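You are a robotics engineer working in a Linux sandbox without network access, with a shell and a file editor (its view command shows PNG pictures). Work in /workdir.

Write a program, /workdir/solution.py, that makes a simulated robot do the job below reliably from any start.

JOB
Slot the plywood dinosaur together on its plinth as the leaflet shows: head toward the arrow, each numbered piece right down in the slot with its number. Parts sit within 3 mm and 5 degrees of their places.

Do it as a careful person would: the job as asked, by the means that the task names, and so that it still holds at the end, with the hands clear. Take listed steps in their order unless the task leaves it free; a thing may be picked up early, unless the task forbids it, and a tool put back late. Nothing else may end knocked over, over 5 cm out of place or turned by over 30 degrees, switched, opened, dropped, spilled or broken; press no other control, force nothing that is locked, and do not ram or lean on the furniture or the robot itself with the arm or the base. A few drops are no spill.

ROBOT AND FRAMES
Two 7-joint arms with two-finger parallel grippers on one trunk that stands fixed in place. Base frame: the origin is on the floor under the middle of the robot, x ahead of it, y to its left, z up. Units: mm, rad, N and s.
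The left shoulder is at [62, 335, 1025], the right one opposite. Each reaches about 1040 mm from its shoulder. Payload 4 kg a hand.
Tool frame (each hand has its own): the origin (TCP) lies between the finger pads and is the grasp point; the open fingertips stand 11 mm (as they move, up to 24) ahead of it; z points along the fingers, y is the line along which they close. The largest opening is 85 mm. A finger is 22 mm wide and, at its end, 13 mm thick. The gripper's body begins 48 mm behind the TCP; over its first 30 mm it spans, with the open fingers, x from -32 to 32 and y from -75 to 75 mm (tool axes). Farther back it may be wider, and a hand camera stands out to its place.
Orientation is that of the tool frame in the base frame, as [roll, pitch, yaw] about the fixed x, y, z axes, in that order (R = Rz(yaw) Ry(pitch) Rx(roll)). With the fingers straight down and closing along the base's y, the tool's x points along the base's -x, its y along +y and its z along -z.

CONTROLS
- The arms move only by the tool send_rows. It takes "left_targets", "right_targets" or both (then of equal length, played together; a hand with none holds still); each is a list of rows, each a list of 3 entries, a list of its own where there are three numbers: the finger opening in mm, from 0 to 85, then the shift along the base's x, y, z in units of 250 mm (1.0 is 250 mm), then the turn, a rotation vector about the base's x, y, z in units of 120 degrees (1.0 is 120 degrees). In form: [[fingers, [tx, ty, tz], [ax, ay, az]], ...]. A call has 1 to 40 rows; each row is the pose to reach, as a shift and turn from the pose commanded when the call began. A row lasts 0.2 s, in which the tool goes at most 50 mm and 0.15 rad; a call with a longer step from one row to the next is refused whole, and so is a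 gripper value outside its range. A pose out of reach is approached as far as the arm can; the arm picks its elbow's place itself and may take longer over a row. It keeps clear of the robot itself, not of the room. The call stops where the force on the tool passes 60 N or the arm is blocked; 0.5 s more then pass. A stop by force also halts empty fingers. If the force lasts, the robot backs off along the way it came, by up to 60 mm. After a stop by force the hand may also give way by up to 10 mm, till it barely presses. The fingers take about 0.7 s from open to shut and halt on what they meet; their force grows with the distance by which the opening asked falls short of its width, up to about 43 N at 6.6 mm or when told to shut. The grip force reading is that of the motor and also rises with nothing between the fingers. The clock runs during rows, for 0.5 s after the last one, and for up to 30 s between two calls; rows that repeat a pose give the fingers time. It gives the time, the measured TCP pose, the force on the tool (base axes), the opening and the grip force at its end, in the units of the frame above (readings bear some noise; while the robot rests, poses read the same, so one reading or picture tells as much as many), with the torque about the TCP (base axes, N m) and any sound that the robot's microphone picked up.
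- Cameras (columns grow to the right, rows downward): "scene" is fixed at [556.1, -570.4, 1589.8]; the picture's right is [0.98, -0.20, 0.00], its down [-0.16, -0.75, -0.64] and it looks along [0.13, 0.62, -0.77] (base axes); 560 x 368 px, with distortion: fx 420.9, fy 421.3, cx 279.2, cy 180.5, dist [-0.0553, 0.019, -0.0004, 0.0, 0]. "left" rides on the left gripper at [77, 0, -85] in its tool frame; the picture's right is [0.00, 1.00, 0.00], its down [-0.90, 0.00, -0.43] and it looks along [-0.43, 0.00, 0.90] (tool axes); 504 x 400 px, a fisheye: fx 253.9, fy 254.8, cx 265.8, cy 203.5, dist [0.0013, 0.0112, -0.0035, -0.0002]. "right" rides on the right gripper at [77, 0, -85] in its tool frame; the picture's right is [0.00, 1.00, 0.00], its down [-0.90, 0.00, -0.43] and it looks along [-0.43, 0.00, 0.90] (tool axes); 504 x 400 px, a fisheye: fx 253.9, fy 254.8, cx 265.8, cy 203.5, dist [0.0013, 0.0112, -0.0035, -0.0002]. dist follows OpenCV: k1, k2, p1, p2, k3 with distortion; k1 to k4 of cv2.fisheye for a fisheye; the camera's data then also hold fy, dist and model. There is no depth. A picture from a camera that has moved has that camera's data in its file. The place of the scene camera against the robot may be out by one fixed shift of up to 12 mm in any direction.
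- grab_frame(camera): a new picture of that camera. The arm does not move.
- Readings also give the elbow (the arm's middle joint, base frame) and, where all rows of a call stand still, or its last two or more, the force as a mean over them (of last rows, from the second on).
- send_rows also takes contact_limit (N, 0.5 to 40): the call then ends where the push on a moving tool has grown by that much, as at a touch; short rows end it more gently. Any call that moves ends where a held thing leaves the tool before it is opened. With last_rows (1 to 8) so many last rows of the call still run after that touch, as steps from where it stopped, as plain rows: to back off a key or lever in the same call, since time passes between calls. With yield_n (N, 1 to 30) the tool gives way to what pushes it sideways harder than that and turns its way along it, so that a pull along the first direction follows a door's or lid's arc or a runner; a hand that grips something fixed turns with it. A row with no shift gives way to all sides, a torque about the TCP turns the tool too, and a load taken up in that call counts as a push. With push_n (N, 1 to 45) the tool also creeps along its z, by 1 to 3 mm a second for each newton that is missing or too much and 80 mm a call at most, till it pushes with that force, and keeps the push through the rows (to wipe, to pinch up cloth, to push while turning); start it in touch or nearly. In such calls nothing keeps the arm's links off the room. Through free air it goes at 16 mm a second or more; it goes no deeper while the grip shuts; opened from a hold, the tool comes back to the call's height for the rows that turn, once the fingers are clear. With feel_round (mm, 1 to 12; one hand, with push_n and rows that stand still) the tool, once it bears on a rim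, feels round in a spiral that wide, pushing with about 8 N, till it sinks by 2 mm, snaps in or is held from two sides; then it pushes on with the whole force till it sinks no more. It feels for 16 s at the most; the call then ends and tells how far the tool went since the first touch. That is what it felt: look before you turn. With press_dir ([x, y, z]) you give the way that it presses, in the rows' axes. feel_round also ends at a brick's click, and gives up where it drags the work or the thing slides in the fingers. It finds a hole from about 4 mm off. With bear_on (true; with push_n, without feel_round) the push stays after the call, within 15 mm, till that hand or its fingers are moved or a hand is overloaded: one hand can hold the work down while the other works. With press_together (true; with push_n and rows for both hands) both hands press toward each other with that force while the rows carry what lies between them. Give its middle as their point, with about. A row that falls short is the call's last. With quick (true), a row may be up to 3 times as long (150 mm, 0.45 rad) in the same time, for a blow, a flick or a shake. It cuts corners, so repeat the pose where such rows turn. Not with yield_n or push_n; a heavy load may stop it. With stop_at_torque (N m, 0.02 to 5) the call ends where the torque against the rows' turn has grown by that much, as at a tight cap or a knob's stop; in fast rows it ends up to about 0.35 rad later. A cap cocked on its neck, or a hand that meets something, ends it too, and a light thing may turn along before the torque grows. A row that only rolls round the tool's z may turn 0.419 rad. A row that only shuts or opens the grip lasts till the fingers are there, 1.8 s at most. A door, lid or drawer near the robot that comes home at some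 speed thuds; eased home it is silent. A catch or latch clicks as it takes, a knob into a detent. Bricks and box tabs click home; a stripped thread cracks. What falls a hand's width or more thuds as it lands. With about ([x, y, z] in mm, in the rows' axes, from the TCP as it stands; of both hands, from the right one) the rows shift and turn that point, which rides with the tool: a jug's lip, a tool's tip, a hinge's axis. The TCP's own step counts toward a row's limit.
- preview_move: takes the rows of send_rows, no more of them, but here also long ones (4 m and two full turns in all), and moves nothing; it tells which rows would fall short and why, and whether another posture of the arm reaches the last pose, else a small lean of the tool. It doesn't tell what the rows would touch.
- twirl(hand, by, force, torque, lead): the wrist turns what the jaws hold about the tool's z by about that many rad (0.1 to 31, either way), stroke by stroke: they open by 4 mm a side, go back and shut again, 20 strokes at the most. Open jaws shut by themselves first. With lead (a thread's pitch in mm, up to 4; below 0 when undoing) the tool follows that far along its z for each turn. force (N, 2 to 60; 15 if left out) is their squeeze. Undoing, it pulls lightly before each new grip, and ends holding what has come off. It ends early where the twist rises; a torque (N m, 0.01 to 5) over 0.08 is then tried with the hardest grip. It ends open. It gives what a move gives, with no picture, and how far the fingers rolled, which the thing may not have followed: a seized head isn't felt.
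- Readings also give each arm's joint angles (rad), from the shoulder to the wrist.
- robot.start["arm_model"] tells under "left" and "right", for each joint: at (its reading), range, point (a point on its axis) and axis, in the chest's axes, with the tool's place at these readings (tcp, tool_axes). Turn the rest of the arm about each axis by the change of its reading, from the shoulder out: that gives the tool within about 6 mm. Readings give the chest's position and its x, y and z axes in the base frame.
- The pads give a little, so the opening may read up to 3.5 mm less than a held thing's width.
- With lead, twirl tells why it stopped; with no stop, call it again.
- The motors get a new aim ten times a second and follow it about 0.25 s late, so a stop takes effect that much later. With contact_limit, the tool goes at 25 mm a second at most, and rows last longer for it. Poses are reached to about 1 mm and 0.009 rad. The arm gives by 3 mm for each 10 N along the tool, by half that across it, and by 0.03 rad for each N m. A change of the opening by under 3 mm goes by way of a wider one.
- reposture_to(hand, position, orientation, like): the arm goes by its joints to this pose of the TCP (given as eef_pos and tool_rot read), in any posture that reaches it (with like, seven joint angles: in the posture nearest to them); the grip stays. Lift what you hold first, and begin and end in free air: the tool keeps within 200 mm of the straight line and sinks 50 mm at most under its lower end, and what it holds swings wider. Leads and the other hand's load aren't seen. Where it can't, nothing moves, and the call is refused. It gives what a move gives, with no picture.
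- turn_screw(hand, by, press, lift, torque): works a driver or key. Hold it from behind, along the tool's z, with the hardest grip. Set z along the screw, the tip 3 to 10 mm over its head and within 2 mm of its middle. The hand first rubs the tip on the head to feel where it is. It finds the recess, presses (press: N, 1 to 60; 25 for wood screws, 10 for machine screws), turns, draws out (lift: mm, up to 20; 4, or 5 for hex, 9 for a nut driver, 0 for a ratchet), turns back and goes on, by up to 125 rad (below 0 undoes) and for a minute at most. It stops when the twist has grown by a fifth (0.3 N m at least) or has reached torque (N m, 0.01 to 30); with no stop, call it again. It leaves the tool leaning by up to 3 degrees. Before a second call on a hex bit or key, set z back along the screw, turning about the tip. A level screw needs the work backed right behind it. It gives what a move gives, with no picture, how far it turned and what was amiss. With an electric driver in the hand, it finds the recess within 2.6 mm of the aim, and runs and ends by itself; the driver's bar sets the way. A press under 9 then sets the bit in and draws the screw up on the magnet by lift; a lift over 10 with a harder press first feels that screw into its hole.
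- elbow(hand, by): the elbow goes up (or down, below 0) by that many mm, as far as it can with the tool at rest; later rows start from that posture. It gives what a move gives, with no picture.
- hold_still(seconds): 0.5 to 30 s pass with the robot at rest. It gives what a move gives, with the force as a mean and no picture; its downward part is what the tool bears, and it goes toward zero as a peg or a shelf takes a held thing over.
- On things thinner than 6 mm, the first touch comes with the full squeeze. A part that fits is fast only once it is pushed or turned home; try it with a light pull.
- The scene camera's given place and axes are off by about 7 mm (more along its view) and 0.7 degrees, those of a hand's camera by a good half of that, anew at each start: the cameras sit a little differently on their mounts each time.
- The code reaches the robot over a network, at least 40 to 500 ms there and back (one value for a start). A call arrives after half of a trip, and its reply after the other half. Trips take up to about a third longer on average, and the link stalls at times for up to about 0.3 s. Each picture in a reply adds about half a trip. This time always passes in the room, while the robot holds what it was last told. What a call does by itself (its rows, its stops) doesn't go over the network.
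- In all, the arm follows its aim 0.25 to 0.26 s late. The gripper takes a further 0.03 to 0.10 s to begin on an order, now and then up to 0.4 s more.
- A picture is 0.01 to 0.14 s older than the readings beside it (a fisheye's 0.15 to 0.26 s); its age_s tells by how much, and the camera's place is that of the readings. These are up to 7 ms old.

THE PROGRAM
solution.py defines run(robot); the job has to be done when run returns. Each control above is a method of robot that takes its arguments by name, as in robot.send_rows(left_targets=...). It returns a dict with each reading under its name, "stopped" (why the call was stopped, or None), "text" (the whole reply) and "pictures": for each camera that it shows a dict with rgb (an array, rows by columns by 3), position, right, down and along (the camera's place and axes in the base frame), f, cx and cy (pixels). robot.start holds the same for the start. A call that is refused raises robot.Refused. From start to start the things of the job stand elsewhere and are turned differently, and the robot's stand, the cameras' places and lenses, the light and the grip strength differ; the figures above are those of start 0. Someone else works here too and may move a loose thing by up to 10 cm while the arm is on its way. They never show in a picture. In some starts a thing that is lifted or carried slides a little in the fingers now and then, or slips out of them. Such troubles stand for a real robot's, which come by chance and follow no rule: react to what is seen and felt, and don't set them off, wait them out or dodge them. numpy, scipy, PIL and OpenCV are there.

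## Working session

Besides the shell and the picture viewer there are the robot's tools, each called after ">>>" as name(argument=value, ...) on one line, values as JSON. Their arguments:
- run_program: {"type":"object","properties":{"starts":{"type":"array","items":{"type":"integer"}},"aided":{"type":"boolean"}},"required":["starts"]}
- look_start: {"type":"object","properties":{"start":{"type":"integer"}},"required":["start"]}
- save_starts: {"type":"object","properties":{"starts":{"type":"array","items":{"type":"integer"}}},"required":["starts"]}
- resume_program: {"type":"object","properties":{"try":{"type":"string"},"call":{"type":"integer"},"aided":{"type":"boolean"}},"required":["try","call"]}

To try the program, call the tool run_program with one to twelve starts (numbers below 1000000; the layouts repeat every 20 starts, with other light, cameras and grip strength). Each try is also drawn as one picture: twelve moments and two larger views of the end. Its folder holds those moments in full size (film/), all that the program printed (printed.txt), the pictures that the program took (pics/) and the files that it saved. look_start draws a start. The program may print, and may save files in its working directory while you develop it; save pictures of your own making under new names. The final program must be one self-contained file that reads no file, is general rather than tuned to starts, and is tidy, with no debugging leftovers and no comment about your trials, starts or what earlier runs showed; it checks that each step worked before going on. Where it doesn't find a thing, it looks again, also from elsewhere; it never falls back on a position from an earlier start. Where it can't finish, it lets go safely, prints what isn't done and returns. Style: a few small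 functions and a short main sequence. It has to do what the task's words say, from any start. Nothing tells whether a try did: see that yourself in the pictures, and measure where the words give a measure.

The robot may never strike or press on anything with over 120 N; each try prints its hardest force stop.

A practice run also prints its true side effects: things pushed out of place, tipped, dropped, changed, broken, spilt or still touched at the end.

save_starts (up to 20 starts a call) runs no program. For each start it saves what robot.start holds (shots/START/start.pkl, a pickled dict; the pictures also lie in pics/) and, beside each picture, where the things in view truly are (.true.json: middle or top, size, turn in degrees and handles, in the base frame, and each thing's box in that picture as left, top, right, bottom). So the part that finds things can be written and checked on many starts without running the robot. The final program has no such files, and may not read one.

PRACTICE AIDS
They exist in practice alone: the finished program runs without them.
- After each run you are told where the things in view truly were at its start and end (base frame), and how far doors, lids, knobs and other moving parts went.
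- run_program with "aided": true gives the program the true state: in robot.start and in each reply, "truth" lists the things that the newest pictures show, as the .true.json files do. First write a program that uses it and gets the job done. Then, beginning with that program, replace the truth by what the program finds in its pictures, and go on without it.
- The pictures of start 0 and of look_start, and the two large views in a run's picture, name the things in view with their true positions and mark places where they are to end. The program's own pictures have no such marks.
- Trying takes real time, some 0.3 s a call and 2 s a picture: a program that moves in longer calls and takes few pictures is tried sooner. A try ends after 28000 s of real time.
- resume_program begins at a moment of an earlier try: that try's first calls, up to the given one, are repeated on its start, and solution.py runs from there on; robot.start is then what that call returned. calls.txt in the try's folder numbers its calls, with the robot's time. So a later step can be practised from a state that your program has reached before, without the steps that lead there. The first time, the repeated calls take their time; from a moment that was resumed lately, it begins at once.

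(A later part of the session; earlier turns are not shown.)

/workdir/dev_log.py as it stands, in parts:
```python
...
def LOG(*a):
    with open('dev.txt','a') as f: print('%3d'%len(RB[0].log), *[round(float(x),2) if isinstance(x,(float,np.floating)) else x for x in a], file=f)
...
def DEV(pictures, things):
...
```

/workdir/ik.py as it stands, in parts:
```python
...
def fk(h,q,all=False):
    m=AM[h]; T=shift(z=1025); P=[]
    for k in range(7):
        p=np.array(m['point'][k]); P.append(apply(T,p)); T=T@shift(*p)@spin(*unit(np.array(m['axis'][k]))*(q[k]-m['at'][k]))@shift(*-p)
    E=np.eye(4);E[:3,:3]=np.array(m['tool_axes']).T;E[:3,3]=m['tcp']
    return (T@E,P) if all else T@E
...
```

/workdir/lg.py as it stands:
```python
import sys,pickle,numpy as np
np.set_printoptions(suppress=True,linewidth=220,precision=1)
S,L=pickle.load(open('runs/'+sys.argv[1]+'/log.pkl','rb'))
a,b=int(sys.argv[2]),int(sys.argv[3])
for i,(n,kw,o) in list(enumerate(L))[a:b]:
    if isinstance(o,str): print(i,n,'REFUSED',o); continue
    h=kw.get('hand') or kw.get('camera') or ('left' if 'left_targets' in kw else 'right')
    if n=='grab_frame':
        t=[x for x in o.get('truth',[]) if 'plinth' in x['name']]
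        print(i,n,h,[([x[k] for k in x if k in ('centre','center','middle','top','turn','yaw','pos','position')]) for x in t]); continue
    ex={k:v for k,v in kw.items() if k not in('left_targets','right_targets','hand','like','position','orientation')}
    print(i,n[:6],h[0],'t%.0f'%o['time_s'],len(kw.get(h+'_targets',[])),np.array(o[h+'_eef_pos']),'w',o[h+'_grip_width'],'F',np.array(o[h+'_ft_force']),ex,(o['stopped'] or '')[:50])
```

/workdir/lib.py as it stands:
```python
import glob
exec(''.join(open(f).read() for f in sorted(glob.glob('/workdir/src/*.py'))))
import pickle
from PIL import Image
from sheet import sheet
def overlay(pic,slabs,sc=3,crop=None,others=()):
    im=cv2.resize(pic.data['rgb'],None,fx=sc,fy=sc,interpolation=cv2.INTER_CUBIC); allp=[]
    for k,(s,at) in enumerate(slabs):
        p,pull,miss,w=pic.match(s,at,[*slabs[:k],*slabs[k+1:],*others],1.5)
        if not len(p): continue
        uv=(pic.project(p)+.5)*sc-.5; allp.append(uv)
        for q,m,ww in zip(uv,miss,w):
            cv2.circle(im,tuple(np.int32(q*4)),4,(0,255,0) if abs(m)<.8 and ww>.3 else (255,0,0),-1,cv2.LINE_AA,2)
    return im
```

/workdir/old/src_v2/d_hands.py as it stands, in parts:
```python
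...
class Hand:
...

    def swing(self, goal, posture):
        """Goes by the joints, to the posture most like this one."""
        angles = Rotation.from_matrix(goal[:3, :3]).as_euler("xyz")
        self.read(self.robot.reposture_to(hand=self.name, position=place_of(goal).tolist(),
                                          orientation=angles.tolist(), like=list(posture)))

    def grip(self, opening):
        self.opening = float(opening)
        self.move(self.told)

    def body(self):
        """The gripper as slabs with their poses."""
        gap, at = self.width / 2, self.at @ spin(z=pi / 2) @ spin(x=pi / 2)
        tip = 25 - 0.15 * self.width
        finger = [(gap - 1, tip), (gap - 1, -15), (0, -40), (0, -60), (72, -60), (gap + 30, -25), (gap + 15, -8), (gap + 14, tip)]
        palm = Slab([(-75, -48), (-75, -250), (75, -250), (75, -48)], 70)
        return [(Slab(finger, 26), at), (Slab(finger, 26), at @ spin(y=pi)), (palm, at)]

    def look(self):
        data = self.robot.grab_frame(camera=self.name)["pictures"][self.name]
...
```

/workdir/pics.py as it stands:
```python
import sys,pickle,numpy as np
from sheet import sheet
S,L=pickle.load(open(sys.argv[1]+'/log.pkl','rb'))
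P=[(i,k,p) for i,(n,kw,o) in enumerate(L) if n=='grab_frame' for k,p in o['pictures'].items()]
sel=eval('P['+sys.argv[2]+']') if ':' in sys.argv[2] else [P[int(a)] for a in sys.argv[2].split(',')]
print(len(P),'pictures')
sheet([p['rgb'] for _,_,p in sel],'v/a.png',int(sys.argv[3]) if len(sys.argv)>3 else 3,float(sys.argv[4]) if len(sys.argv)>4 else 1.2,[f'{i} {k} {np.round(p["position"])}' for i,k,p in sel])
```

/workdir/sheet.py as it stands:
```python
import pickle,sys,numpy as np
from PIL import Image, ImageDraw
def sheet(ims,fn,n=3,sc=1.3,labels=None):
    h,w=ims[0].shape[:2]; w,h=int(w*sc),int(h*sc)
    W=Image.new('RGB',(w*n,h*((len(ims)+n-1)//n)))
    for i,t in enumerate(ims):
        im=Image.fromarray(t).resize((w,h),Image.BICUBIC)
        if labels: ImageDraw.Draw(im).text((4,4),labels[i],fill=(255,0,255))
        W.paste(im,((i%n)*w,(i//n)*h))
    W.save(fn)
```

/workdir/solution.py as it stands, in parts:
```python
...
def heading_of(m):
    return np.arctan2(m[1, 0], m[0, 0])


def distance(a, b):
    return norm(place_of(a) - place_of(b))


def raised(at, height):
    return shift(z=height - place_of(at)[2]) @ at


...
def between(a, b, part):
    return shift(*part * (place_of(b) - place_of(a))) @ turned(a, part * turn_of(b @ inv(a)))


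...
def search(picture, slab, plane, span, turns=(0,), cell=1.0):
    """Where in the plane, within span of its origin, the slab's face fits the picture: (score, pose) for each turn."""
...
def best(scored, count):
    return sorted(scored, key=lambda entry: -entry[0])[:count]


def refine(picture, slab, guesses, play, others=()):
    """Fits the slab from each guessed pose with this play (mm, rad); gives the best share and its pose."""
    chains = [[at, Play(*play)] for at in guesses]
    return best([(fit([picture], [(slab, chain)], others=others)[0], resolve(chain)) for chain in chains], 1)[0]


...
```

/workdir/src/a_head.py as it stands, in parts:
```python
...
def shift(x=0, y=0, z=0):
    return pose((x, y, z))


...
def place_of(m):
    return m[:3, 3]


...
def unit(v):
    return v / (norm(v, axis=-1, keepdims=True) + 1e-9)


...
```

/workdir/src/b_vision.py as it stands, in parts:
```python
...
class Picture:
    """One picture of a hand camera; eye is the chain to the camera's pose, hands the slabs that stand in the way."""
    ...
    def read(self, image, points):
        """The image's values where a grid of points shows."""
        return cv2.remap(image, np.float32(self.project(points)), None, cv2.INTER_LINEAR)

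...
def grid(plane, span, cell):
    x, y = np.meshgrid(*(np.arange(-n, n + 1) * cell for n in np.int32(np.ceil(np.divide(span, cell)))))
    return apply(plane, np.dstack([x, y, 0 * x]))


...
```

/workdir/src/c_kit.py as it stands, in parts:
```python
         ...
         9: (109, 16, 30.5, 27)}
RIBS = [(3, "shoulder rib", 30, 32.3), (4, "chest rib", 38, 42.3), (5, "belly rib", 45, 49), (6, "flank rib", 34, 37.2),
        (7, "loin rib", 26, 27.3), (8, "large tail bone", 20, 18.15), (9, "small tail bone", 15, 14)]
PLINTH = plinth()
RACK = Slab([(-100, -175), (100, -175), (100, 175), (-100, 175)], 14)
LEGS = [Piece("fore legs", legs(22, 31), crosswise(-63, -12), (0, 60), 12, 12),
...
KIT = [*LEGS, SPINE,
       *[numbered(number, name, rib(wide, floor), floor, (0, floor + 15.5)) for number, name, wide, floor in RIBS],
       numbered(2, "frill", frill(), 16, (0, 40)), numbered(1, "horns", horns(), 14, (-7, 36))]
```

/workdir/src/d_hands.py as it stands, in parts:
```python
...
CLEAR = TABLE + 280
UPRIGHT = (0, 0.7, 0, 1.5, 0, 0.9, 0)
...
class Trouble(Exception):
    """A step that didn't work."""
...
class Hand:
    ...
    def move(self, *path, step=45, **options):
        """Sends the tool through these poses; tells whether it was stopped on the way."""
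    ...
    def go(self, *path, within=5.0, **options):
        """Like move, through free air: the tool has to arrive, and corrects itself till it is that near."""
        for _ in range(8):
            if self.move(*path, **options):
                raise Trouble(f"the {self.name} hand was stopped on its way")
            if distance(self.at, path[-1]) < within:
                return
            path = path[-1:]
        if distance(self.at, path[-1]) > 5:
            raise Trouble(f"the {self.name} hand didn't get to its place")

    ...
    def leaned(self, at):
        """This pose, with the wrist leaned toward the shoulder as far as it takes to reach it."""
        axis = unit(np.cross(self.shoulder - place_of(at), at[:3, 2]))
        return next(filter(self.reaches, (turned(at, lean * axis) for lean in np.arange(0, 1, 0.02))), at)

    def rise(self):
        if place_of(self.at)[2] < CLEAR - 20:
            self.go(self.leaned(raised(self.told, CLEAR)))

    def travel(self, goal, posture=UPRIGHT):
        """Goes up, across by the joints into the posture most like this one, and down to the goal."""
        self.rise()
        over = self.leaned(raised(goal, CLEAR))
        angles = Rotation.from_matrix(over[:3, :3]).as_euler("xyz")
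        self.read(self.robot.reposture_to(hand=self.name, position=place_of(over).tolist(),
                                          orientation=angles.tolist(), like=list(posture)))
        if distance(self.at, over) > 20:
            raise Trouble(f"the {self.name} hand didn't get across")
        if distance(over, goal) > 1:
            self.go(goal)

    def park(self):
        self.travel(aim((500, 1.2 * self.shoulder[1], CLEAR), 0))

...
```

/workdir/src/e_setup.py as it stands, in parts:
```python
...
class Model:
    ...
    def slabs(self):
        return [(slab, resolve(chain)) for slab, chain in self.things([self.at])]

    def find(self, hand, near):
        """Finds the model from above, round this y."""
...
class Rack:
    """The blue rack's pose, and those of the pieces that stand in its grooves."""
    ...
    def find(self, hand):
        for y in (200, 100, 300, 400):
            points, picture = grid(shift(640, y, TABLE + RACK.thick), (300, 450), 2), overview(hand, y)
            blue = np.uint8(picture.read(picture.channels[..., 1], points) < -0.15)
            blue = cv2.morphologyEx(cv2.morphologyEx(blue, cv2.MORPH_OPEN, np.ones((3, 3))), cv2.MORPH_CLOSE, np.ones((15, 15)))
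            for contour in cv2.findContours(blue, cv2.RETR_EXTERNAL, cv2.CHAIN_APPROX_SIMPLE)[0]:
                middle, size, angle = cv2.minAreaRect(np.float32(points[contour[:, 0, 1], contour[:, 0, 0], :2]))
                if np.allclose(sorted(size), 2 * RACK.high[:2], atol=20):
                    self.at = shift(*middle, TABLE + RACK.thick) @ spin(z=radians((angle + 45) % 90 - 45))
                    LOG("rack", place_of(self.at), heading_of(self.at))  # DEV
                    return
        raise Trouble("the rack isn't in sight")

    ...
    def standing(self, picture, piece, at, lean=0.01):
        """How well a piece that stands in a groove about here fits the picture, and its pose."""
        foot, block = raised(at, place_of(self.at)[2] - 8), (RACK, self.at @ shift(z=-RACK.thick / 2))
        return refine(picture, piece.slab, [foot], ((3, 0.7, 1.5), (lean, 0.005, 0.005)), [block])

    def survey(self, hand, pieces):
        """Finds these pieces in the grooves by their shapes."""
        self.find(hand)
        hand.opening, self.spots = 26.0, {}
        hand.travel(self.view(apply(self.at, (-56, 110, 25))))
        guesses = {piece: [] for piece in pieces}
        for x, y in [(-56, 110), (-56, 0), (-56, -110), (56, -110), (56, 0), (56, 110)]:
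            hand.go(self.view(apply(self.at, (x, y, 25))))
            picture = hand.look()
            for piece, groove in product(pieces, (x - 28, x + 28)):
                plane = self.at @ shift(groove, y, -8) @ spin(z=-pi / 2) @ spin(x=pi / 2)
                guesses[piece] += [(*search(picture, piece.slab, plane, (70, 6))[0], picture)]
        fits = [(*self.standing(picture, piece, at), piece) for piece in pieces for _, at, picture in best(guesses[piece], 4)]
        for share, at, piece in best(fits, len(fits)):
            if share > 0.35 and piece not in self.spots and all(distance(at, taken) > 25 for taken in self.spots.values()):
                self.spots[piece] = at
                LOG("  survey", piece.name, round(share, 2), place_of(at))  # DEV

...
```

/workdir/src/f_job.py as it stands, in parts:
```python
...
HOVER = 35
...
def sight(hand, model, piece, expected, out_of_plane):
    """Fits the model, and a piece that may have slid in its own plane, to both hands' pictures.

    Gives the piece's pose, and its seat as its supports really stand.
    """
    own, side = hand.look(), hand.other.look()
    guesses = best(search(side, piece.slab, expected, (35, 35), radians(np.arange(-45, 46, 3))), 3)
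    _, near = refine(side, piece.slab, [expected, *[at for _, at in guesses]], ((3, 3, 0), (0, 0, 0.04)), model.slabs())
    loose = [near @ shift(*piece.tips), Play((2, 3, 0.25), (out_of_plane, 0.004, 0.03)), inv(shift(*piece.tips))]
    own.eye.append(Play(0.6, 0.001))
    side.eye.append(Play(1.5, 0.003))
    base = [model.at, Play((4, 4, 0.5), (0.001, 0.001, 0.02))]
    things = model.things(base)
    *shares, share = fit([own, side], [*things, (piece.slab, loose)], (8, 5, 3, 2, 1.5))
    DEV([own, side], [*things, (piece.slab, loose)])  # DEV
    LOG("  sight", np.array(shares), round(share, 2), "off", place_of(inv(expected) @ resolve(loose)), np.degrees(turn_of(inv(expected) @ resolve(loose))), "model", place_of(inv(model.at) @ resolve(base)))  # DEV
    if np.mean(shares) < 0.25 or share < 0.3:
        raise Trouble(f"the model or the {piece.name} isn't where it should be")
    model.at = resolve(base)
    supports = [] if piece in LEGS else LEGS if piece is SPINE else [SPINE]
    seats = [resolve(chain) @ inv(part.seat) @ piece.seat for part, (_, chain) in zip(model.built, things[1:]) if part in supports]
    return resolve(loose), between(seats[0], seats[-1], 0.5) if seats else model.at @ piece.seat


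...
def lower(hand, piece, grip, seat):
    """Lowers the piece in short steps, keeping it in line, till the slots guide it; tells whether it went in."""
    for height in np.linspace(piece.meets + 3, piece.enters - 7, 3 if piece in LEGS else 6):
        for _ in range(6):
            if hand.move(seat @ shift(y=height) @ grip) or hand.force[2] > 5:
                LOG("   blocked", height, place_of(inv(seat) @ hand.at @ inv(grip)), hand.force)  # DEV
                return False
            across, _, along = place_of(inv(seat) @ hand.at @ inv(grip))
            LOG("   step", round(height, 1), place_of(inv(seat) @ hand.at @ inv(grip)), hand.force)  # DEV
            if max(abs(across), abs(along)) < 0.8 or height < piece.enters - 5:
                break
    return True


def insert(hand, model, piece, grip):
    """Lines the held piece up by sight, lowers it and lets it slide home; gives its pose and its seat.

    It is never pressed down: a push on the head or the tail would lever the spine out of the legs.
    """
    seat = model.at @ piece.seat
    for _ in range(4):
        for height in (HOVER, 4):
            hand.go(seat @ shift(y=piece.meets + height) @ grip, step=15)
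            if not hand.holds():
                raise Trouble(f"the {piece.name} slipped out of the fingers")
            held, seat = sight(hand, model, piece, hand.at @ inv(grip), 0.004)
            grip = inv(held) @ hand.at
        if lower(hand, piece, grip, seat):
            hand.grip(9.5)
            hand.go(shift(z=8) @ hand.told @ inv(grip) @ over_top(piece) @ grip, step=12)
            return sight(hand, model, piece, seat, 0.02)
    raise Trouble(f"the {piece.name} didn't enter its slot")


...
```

View /workdir/v/a.png

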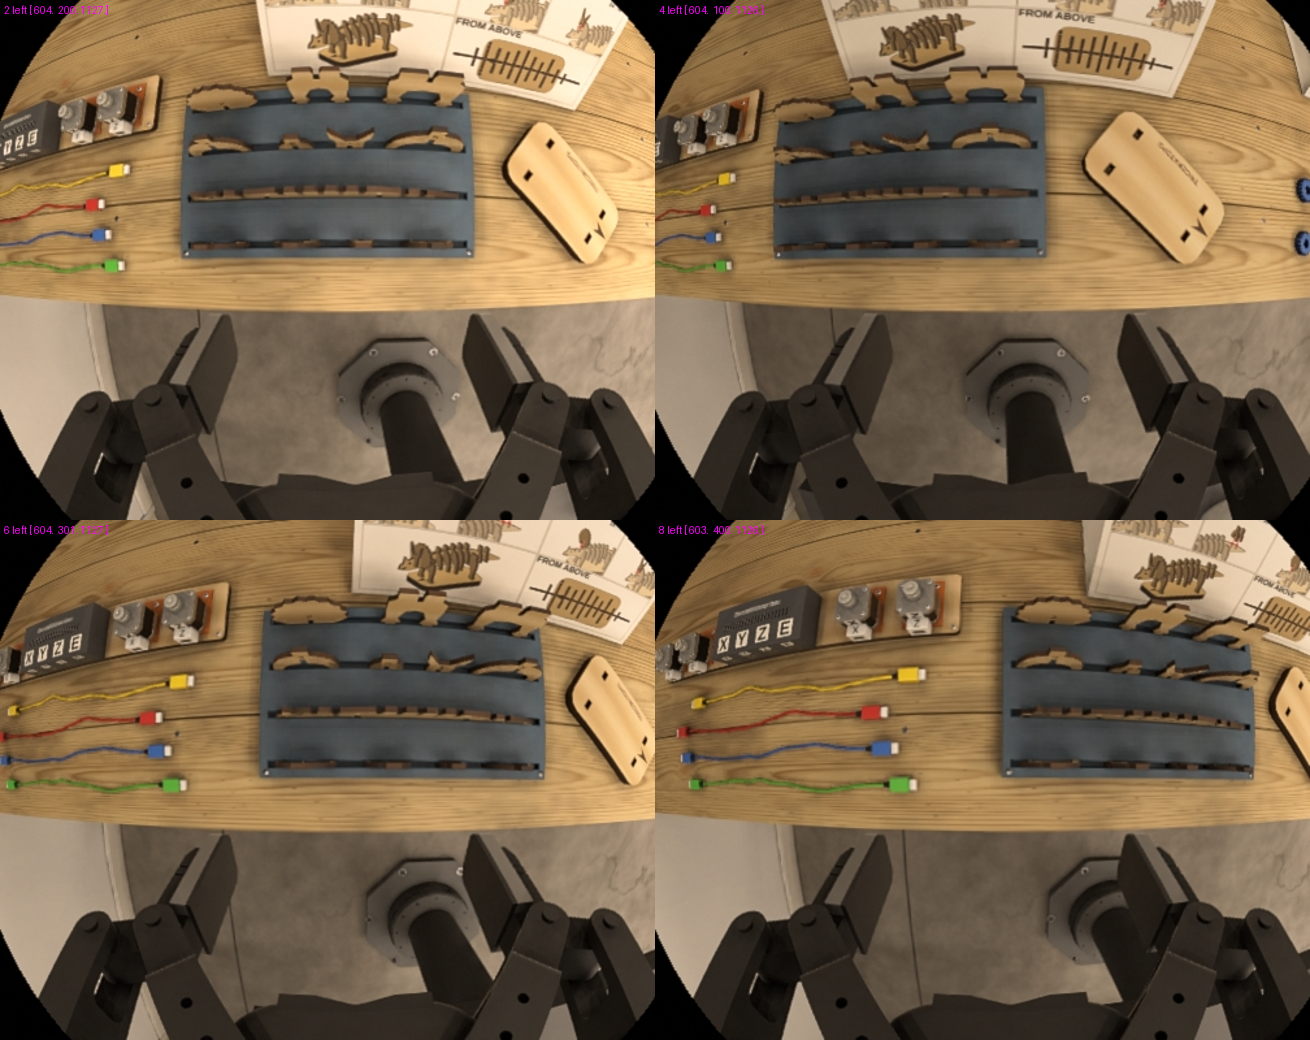

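```bash
cd /workdir && python - <<'EOF'
import pickle,numpy as np,glob
from ik import *
np.set_printoptions(suppress=True,linewidth=220,precision=2)
for r in sorted(glob.glob('runs/01[23]_*')):
    S,L=pickle.load(open(r+'/log.pkl','rb'))
    d=[o for n,kw,o in L if n=='grab_frame'][0]
    c=[t for t in d['truth'] if t['name']=='dinosaur spine'][0]['centre'][1]
    p=Picture(d['pictures']['left'],np.eye(4),[])
    v=p.read(p.channels[...,1],grid(shift(615,c,754),(10,150),2)); t=p.read(p.channels[...,1],grid(shift(530,c,740),(15,150),2))
    rgb=np.float32(p.data['rgb']); palm=rgb[375:395,200:330].reshape(-1,3).mean(0)
    print(r,'rack',np.percentile(v,[5,50,95]),'table',np.percentile(t,[5,50,95]),palm)
print()
for r in sorted(glob.glob('runs/013_*')):
    S,L=pickle.load(open(r+'/log.pkl','rb')); last=S; out=[]
    for n,kw,o in L:
        if n=='reposture_to' and isinstance(o,dict):
            h=kw['hand']; q0=np.array(last[h+'_joint angles']); q1=np.array(o[h+'_joint angles'])
            if h=='left' and abs(np.degrees(kw['orientation'][2])+137)<8 and kw['position'][1]<50 and not out: out.append((q1,np.round(kw['position']),round(o['time_s']-last['time_s'],1)))
        if isinstance(o,dict) and 'left_joint angles' in o: last=o
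    print(r,out)
EOF
```

```text
runs/012_start0 rack [-0.32 -0.29 -0.27] table [0.33 0.36 0.4 ] [43.32 43.46 41.97]
runs/012_start1 rack [-0.34 -0.31 -0.27] table [0.31 0.34 0.37] [55.32 55.19 54.58]
runs/012_start2 rack [-0.22 -0.19 -0.16] table [0.42 0.46 0.52] [47.   44.22 40.33]
runs/012_start8 rack [-0.26 -0.22 -0.19] table [0.39 0.45 0.53] [53.17 51.01 47.31]
runs/013_start10 rack [-0.29 -0.26 -0.23] table [0.37 0.39 0.43] [38.46 37.54 35.75]
runs/013_start11 rack [-0.25 -0.22 -0.18] table [0.4  0.43 0.48] [39.41 38.05 35.38]
runs/013_start12 rack [-0.06 -0.03 -0.  ] table [0.57 0.62 0.69] [57.32 49.53 40.71]
runs/013_start13 rack [-0.37 -0.33 -0.29] table [0.3  0.33 0.37] [41.28 41.13 42.54]
runs/013_start14 rack [-0.23 -0.2  -0.17] table [0.42 0.46 0.5 ] [44.22 42.23 39.07]
runs/013_start2 rack [-0.22 -0.19 -0.16] table [0.42 0.46 0.51] [45.38 42.71 39.01]
runs/013_start3 rack [-0.33 -0.3  -0.26] table [0.32 0.35 0.39] [38.8  38.2  37.99]
runs/013_start5 rack [-0.19 -0.15 -0.13] table [0.45 0.48 0.53] [44.51 41.59 36.93]
runs/013_start6 rack [-0.25 -0.21 -0.19] table [0.4  0.43 0.47] [36.32 35.37 32.29]
runs/013_start7 rack [-0.39 -0.36 -0.32] table [0.28 0.3  0.33] [43.08 45.94 45.91]
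runs/013_start8 rack [-0.26 -0.22 -0.18] table [0.39 0.46 0.53] [50.88 48.83 45.34]
runs/013_start9 rack [-0.35 -0.31 -0.29] table [0.31 0.35 0.39] [46.62 47.77 47.4 ]

runs/013_start10 [(array([-0.04,  0.92, -1.26,  1.22,  0.86,  1.  ,  1.28]), array([ 615.,  -68., 1020.]), 4.5)]
runs/013_start11 [(array([-0.02,  0.9 , -1.21,  1.2 ,  0.81,  0.99,  1.32]), array([ 618.,  -70., 1020.]), 4.2)]
runs/013_start12 []
runs/013_start13 [(array([-0.01,  0.9 , -1.19,  1.2 ,  0.79,  0.98,  1.32]), array([ 619.,  -71., 1020.]), 4.2)]
runs/013_start14 [(array([-0.16,  0.93, -1.35,  1.29,  0.9 ,  1.02,  1.29]), array([ 617.,  -25., 1020.]), 4.5)]
runs/013_start2 [(array([-0.29,  0.91, -1.36,  1.35,  0.83,  1.  ,  1.39]), array([ 619.,   28., 1020.]), 4.7)]
runs/013_start3 []
runs/013_start5 [(array([-0.03,  0.89, -1.21,  1.24,  0.8 ,  0.97,  1.3 ]), array([ 611.,  -67., 1020.]), 4.2)]
runs/013_start6 [(array([-0.  ,  0.9 , -1.2 ,  1.21,  0.81,  0.98,  1.29]), array([ 613.,  -78., 1020.]), 4.4)]
runs/013_start7 [(array([-0.17,  0.93, -1.35,  1.3 ,  0.89,  1.01,  1.31]), array([ 616.,  -19., 1020.]), 4.4)]
runs/013_start8 [(array([-0.27,  0.92, -1.36,  1.35,  0.84,  1.  ,  1.37]), array([ 619.,   19., 1020.]), 4.3)]
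runs/013_start9 [(array([-0.29,  0.9 , -1.36,  1.37,  0.82,  0.98,  1.38]), array([ 616.,   26., 1020.]), 4.4)]
```

```bash
cd /workdir && python - <<'EOF'
import pickle,numpy as np,glob
from ik import *
np.set_printoptions(suppress=True,linewidth=220,precision=2)
rows=[]
for r in sorted(glob.glob('runs/01[23]_*')):
    S,L=pickle.load(open(r+'/log.pkl','rb')); last=S
    for i,(n,kw,o) in enumerate(L):
        if n=='reposture_to' and isinstance(o,dict):
            h=kw['hand']; q0=np.array(last[h+'_joint angles']); q1=np.array(o[h+'_joint angles'])
            P=np.array([place_of(fk(h,q0+(q1-q0)*t)) for t in np.linspace(0,1,15)])
            u=unit(P[-1]-P[0]); t=np.clip((P-P[0])@u,0,norm(P[-1]-P[0])); dev=norm(P-P[0]-t[:,None]*u,axis=1).max()
            rows.append((min(P[0,2],P[-1,2])-P[:,2].min(),dev,o['time_s']-last['time_s'],abs(q1-q0).max(),r,i,h,q0,q1))
        if isinstance(o,dict) and 'left_joint angles' in o: last=o
print(len(rows))
for k in (0,1):
    for x in sorted(rows,key=lambda x:-x[k])[:10]: print('sink %.0f dev %.0f t %.1f dq %.1f'%x[:4],*x[4:])
    print()
Q=np.array([x[-1] for x in rows if x[6]=='left']); print(Q.min(0),Q.max(0))
EOF
```

```text
719
sink 161 dev 161 t 8.0 dq 2.4 runs/013_start5 107 right [ 1.4   0.27  0.77  1.96  0.62  0.65 -1.39] [-0.92  0.94 -1.38  1.45  0.34  1.08  1.04]
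sink 160 dev 161 t 8.4 dq 2.4 runs/013_start10 104 right [ 1.41  0.27  0.78  1.95  0.61  0.65 -1.38] [-0.91  0.94 -1.37  1.44  0.33  1.08  1.05]
sink 159 dev 161 t 7.9 dq 2.4 runs/013_start13 94 right [ 1.37  0.29  0.76  1.93  0.61  0.65 -1.36] [-0.9   0.94 -1.36  1.43  0.32  1.08  1.06]
sink 159 dev 159 t 8.4 dq 2.4 runs/013_start11 44 right [ 1.37  0.28  0.76  1.94  0.61  0.63 -1.36] [-0.9   0.94 -1.35  1.41  0.32  1.09  1.07]
sink 156 dev 156 t 9.0 dq 2.5 runs/013_start6 84 right [ 1.36  0.26  0.74  1.98  0.67  0.64 -1.42] [-0.93  0.93 -1.36  1.45  0.3   1.08  1.07]
sink 156 dev 156 t 8.1 dq 2.5 runs/013_start3 85 right [ 1.36  0.27  0.76  1.97  0.64  0.62 -1.38] [-0.91  0.93 -1.34  1.42  0.3   1.09  1.09]
sink 151 dev 153 t 10.3 dq 2.5 runs/012_start0 96 right [ 1.43  0.36  0.75  1.85  0.55  0.7  -1.38] [-0.82  0.84 -1.25  1.49  0.19  0.98  1.08]
sink 144 dev 144 t 8.9 dq 2.6 runs/012_start1 86 right [ 1.38  0.19  0.87  2.06  0.69  0.56 -1.34] [-0.97  0.91 -1.25  1.36  0.19  1.17  1.25]
sink 131 dev 138 t 4.7 dq 1.4 runs/013_start2 221 left [-0.18  0.35 -0.02  1.51  0.01  1.28  0.16] [-0.86  0.87 -1.46  2.02  1.03  0.24  1.36]
sink 129 dev 130 t 8.3 dq 2.6 runs/012_start8 106 right [ 1.4   0.44  0.68  1.71  0.48  0.77 -1.37] [-0.67  0.73 -1.02  1.49 -0.05  0.91  1.21]

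sink 4 dev 416 t 10.5 dq 3.2 runs/012_start1 189 right [-0.44  0.85  0.17  1.15  2.09 -1.73  0.5 ] [ 0.34  0.96 -0.51  0.53  0.12  1.49  0.96]
sink 1 dev 387 t 9.5 dq 3.0 runs/013_start5 211 right [-0.33  0.78  0.16  1.29  2.07 -1.62  0.51] [ 0.39  0.96 -0.53  0.57  0.15  1.36  0.9 ]
sink 1 dev 385 t 9.7 dq 3.0 runs/013_start6 188 right [-0.32  0.77  0.22  1.33  2.04 -1.63  0.54] [ 0.39  0.96 -0.53  0.57  0.15  1.36  0.9 ]
sink 3 dev 382 t 9.9 dq 3.1 runs/013_start10 242 right [-0.23  0.78  0.37  1.35  1.96 -1.69  0.57] [ 0.4   0.97 -0.51  0.55  0.14  1.37  0.91]
sink 2 dev 380 t 10.2 dq 3.0 runs/013_start13 200 right [-0.19  0.75  0.45  1.43  1.91 -1.67  0.59] [ 0.44  0.95 -0.36  0.55  0.01  1.37  0.95]
sink 4 dev 380 t 9.7 dq 3.1 runs/013_start11 148 right [-0.16  0.75  0.49  1.44  1.89 -1.68  0.6 ] [ 0.43  0.95 -0.36  0.55 -0.01  1.38  0.95]
sink 2 dev 374 t 8.9 dq 2.8 runs/012_start0 515 right [ 0.15  0.91  0.56  1.11  1.65 -1.55  0.27] [-0.19  0.35 -0.04  1.51  0.02  1.27  0.15]
sink 0 dev 371 t 9.2 dq 2.8 runs/013_start6 498 right [-0.07  0.93  0.24  0.99  1.9  -1.52  0.25] [-0.18  0.35 -0.02  1.51  0.01  1.28  0.16]
sink 0 dev 371 t 9.9 dq 2.9 runs/012_start1 499 right [-0.18  0.99  0.19  0.86  1.96 -1.6   0.23] [-0.18  0.35 -0.02  1.51  0.01  1.28  0.16]
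sink 7 dev 370 t 9.3 dq 2.9 runs/013_start7 189 right [-0.07  0.71  0.48  1.51  1.86 -1.61  0.58] [ 0.49  0.96 -0.24  0.55 -0.18  1.28  0.97]

[-1.45 -0.66 -1.53  0.46 -0.63 -0.24 -1.47] [1.59 1.17 1.43 2.25 1.22 1.8  1.58]
```

```bash
cd /workdir && python lg.py 013_start5 309 318; python - <<'EOF'
import pickle
S,L=pickle.load(open('runs/013_start5/log.pkl','rb'))
print(L[314][2]['text'])
print([t for t in L[-1][2]['truth'] if 'belly' in t['name'] or 'horn' in t['name']])
EOF
python pics.py runs/013_start5 -- 2>/dev/null; python pics.py runs/013_start5 -8,-7,-2,-1 2 1.4
```

```text
309 send_r l t614 5 [701.2  18.7 864.5] w 26.2 F [0.8 0.7 0.2] {} 
310 send_r l t616 5 [699.7  19.4 832.9] w 26.2 F [-0.1 -0.4  0.5] {'contact_limit': 8} 
311 send_r l t617 2 [699.7  19.3 833.2] w 6.0 F [ 0.8 -0.1  0.1] {} 
312 send_r l t619 3 [699.4  18.2 848.5] w 6.0 F [-0.3  0.6 -0.4] {} 
313 send_r l t620 4 [699.8  19.5 983.4] w 0.1 F [0.7 0.7 0.7] {} 
314 send_r l t621 8 [699.8  18.6 983.5] w 0.1 F [-0.6 -1.1  0. ] {} stopped in row 1 (left hand): the held thing left 
315 send_r l t622 2 [ 700.2   18.9 1020.6] w 0.1 F [-0.5  1.3  0.6] {} 
316 send_r r t624 4 [ 652.9 -243.3 1019.8] w 26.2 F [-0.4  0.3  0.3] {} 
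317 repost l t627 0 [ 500.1  402.8 1019.8] w 0.1 F [ 0.7 -0.3  0.2] {} 
time_s: 621.1
left_eef_pos: [699.8, 18.6, 983.5]
left_tool_rot: [-3.131, -0.36, -1.572]
left_ft_force: [-0.6, -1.1, 0.0]
left_wrist_torque: [0.03, -0.07, 0.0]
left_grip_width: 0.1
left_finger_force: 30.0
left_joint angles: [0.136, 1.103, -0.942, 0.483, 0.515, 1.534, 1.026]
left_elbow: [429.6, 282.2, 1218.8]
right_eef_pos: [653.7, -243.8, 886.7]
right_tool_rot: [2.088, -0.087, 2.972]
right_ft_force: [-0.5, 1.1, -0.5]
right_wrist_torque: [-0.01, 0.0, -0.02]
right_grip_width: 26.2
right_finger_force: 0.1
right_joint angles: [-0.208, 1.012, 0.206, 1.299, 1.946, -1.473, 0.681]
right_elbow: [408.8, -407.8, 1247.0]
left joints allow a turn about the tool's z of: [2.094, -4.189]
chest position: [-0.1, -0.2, 1024.9]
chest axes: [[1.0, 0.0, 0.0], [0.0, 1.0, 0.0001], [0.0, -0.0001, 1.0]]
stopped in row 1 (left hand): the held thing left the tool; the commanded pose is now the measured one
[{'name': 'horn piece', 'centre': [699.0, 108.0, 779.0], 'size': [46.0, 6.0, 66.0], 'yaw': -89.0, 'tilt': 0, 'foot_top_z': [746.0, 812.0]}, {'name': 'belly rib', 'centre': [663.0, 32.0, 758.0], 'size': [90.0, 6.0, 77.0], 'yaw': -92.0, 'tilt': 90, 'foot_top_z': [755.0, 761.0]}]
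83 pictures
```

View /workdir/v/a.png

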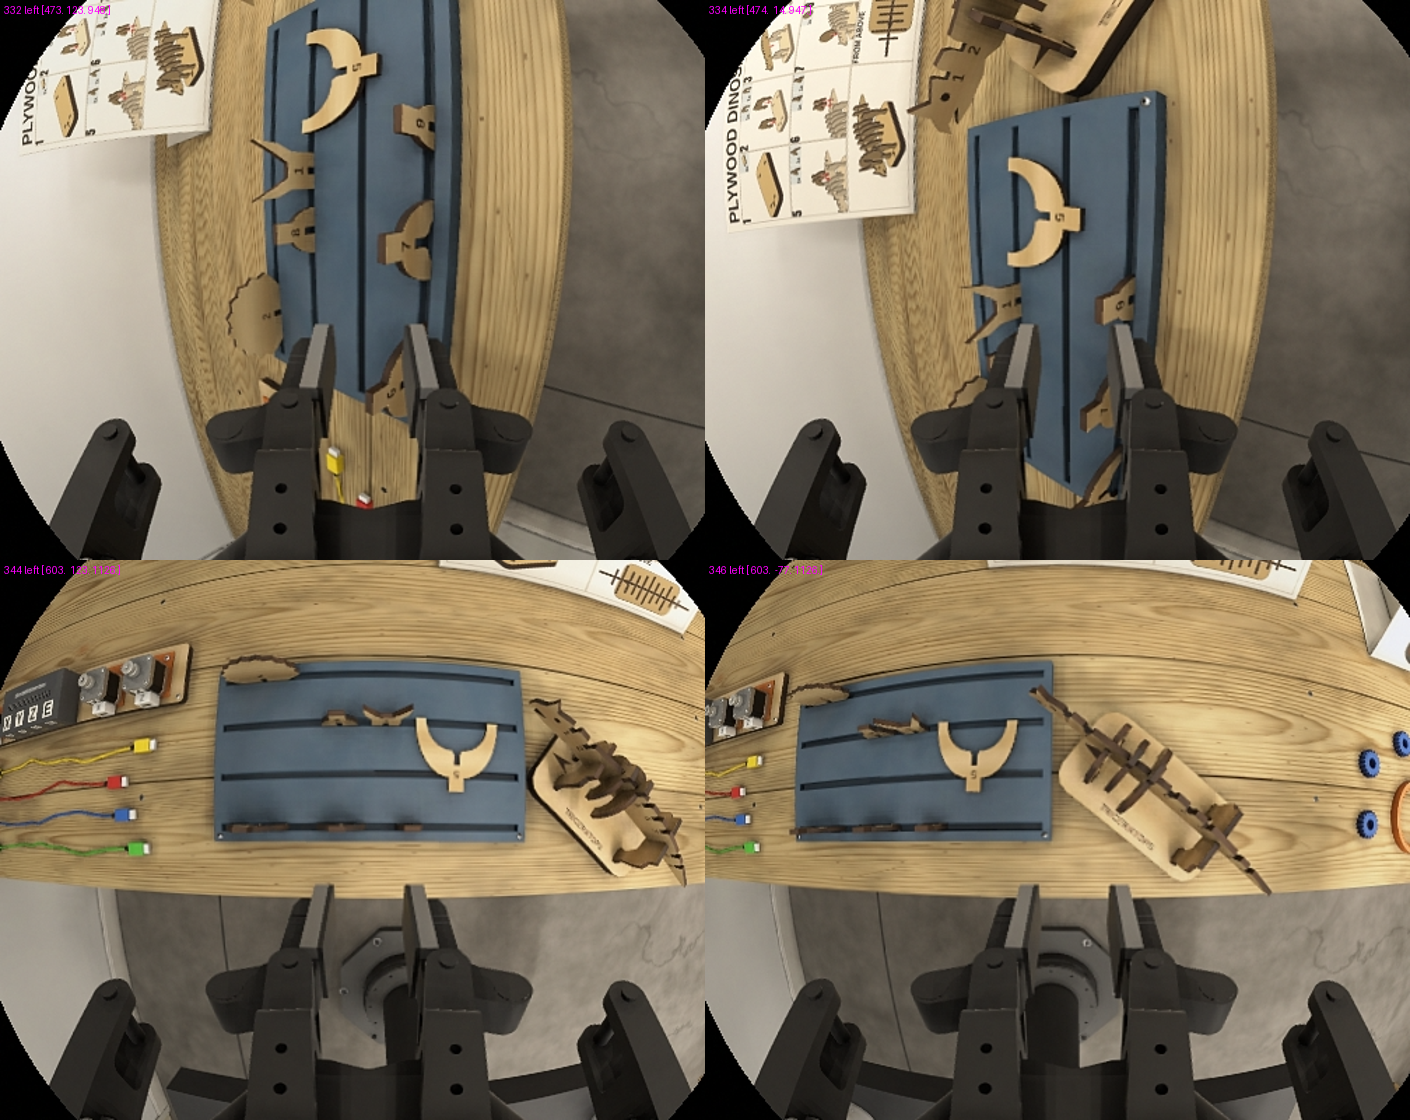

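```bash
cd /workdir && python - <<'EOF'
p='src/c_kit.py'; s=open(p).read()
s=s.replace('''RIBS = [(3, "shoulder rib", 30, 32.3), (4, "chest rib", 38, 42.3), (5, "belly rib", 45, 49), (6, "flank rib", 34, 37.2),
        (7, "loin rib", 26, 27.3), (8, "large tail bone", 20, 18.15), (9, "small tail bone", 15, 14)]''','''RIBS = [(3, "shoulder rib", 30, 32.3, 42), (4, "chest rib", 38, 42.3, 52), (5, "belly rib", 45, 49, 58),
        (6, "flank rib", 34, 37.2, 46), (7, "loin rib", 26, 27.3, 37), (8, "large tail bone", 20, 18.15, 28),
        (9, "small tail bone", 15, 14, 28)]''')
s=s.replace("floor, (0, floor + 15.5)) for number, name, wide, floor in RIBS]","floor, (0, tips)) for number, name, wide, floor, tips in RIBS]")
s=s.replace("16, (0, 40))","16, (0, 35))").replace("14, (-7, 36))","14, (-5, 30))")
s=s.replace("(-100, 175)], 14)","(-100, 175)], 15)")
open(p,'w').write(s)

p='src/d_hands.py'; s=open(p).read()
a=s.index('    def travel'); b=s.index('    def park')
s=s[:a]+'''    def swing(self, goal, posture):
        """Goes by the joints into the posture most like this one; where no way is found, it starts from nearer."""
        for _ in range(5):
            try:
                self.read(self.robot.reposture_to(hand=self.name, position=place_of(goal).tolist(), like=list(posture),
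                                                  orientation=Rotation.from_matrix(goal[:3, :3]).as_euler("xyz").tolist()))
                break
            except self.robot.Refused:
                self.move(self.leaned(between(self.told, goal, 0.35)))
        if distance(self.at, goal) > 20:
            raise Trouble(f"the {self.name} hand didn't get across")

    def travel(self, goal, posture=UPRIGHT):
        """Goes up, across, and down to the goal."""
        self.rise()
        self.swing(self.leaned(raised(goal, CLEAR)), posture)
        self.go(goal)

'''+s[b:]
open(p,'w').write(s)

p='src/e_setup.py'; s=open(p).read()
s=s.replace('''            blue = np.uint8(picture.read(picture.channels[..., 1], points) < -0.15)
''','''            redness = picture.read(picture.channels[..., 1], points)
            blue = np.uint8(redness < np.percentile(redness, 75) - 0.48)
''')
s=s.replace("place_of(self.at)[2] - 8)","place_of(self.at)[2] - 9)").replace("shift(groove, y, -8)","shift(groove, y, -9)")
open(p,'w').write(s)

p='src/f_job.py'; s=open(p).read()
s=s.replace('''    guesses = best(search(side, piece.slab, expected, (35, 35), radians(np.arange(-45, 46, 3))), 3)
    _, near = refine(side, piece.slab, [expected, *[at for _, at in guesses]], ((3, 3, 0), (0, 0, 0.04)), model.slabs())
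''','''    guesses = [at for _, at in best(search(side, piece.slab, expected, (35, 35), radians(np.arange(-45, 46, 3))), 3)]
    (unmoved, _), (moved, near) = (refine(side, piece.slab, poses, ((2, 2, 0), (0, 0, 0.02)), model.slabs())
                                   for poses in ([expected], guesses))
    near = near if moved > unmoved + 0.15 else expected
    LOG("   guess", unmoved, moved)  # DEV
''')
s=s.replace("piece.enters - 7, 3","piece.enters - 6, 3").replace("height < piece.enters - 5:","height < piece.enters - 5.5:").replace("hand.force[2] > 5","hand.force[2] > 4")
s=s.replace('''    for _ in range(4):
        for height in (HOVER, 4):''','''    for _ in range(8):
        for height in (HOVER, 4):''')
open(p,'w').write(s)
EOF
cat src/*.py dev_log.py > solution.py
python - <<'EOF'
import glob,pickle
from lib import *
np.set_printoptions(suppress=True,linewidth=220,precision=2)
class H:
    pass
def overview(h,y): return h.pic
import lib
lib.overview=overview; lib.LOG=lambda *a:None
for r in sorted(glob.glob('runs/01[23]_*')):
    S,L=pickle.load(open(r+'/log.pkl','rb'))
    d=[o for n,kw,o in L if n=='grab_frame'][0]
    h=H(); h.pic=Picture(d['pictures']['left'],np.eye(4),[]); k=Rack(); k.find(h)
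    # things that moved without the hands
    seen={}
    for o in [S]+[o for n,kw,o in L if n=='grab_frame']:
        for t in o['truth']:
            if 'centre' in t and any(w in t['name'] for w in('gear','plug','leaflet')): seen.setdefault(t['name'],set()).add(tuple(t['centre']))
    p0=[t for t in S['truth'] if 'plinth' in t['name']][0]['centre']
    p1=[t['centre'] for n,kw,o in L[:10] if n=='grab_frame' for t in o['truth'] if 'plinth' in t['name']]
    print(r,place_of(k.at),round(heading_of(k.at),3),{k:len(v) for k,v in seen.items() if len(v)>1},norm(np.array(p1)-p0,axis=1))
EOF
grep -h "still there" runs/01[23]*/dev.txt | awk '{print $4}' | sort | head -3
```

```text
runs/012_start0 [668. 175. 755.] 0.0 {'planet gear': 3} [0. 0. 0.]
runs/012_start1 [672.  68. 755.] 0.0 {'planet gear': 3} [0. 0. 0.]
runs/012_start2 [677. 224. 755.] 0.0 {'planet gear': 3} [0. 0. 0.]
runs/012_start8 [675. 218. 755.] 0.0 {'planet gear': 3} [0. 0. 0.]
runs/013_start10 [672. 128. 755.] 0.0 {'planet gear': 3} [0. 0. 0.]
runs/013_start11 [676. 127. 755.] 0.0 {'planet gear': 3} [0. 0. 0.]
runs/013_start12 [677. 226. 755.] 0.0 {'planet gear': 2} [0. 0. 0. 0.]
runs/013_start13 [674. 128. 755.] 0.0 {'planet gear': 3} [0. 0. 0.]
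runs/013_start14 [673. 172. 755.] 0.0 {'planet gear': 3} [0. 0. 0.]
runs/013_start2 [676. 225. 755.] 0.0 {'planet gear': 3} [0. 0. 0.]
runs/013_start3 [675. 118. 755.] 0.0 {'planet gear': 2} [0. 0. 0.]
runs/013_start5 [670.11 127.63 755.  ] -0.008 {'planet gear': 3} [0. 0. 0.]
runs/013_start6 [668. 119. 755.] 0.0 {'planet gear': 3} [0. 0. 0.]
runs/013_start7 [671. 174. 755.] 0.0 {'planet gear': 3} [0. 0. 0.]
runs/013_start8 [675. 218. 755.] 0.0 {'planet gear': 3} [0. 0. 0.]
runs/013_start9 [670. 223. 755.] 0.0 {'planet gear': 3} [0. 0. 0.]
0.13
0.14
0.32
```

```bash
cd /workdir && grep -B2 -A2 "still there 0.1" runs/01[23]*/dev.txt | cut -c1-150
```

```text
runs/013_start7/dev.txt- 39   still there 0.48 [ 627.43 -143.07  749.  ]
runs/013_start7/dev.txt- 47 plinth 0.48 [ 639.8  -151.73  758.  ] -131.93
runs/013_start7/dev.txt: 49   still there 0.14 [ 641.06 -153.7   749.  ]
runs/013_start7/dev.txt- 52 plinth 0.48 [ 636.05 -151.62  758.  ] -131.88
runs/013_start7/dev.txt- 54   still there 0.67 [ 634.55 -149.95  749.  ]
runs/013_start7/dev.txt- 56    STOP stopped in row 6 (right hand): the force on the tool changed by as much as was asked; the commanded pose now l
runs/013_start7/dev.txt- 62 plinth 0.47 [ 648.88 -184.79  758.  ] -134.17
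runs/013_start7/dev.txt: 64   still there 0.13 [ 650.64 -186.13  749.  ]
runs/013_start7/dev.txt- 67 plinth 0.47 [ 647.77 -183.59  758.  ] -134.09
runs/013_start7/dev.txt- 69   still there 0.66 [ 645.7  -181.31  749.  ]
```

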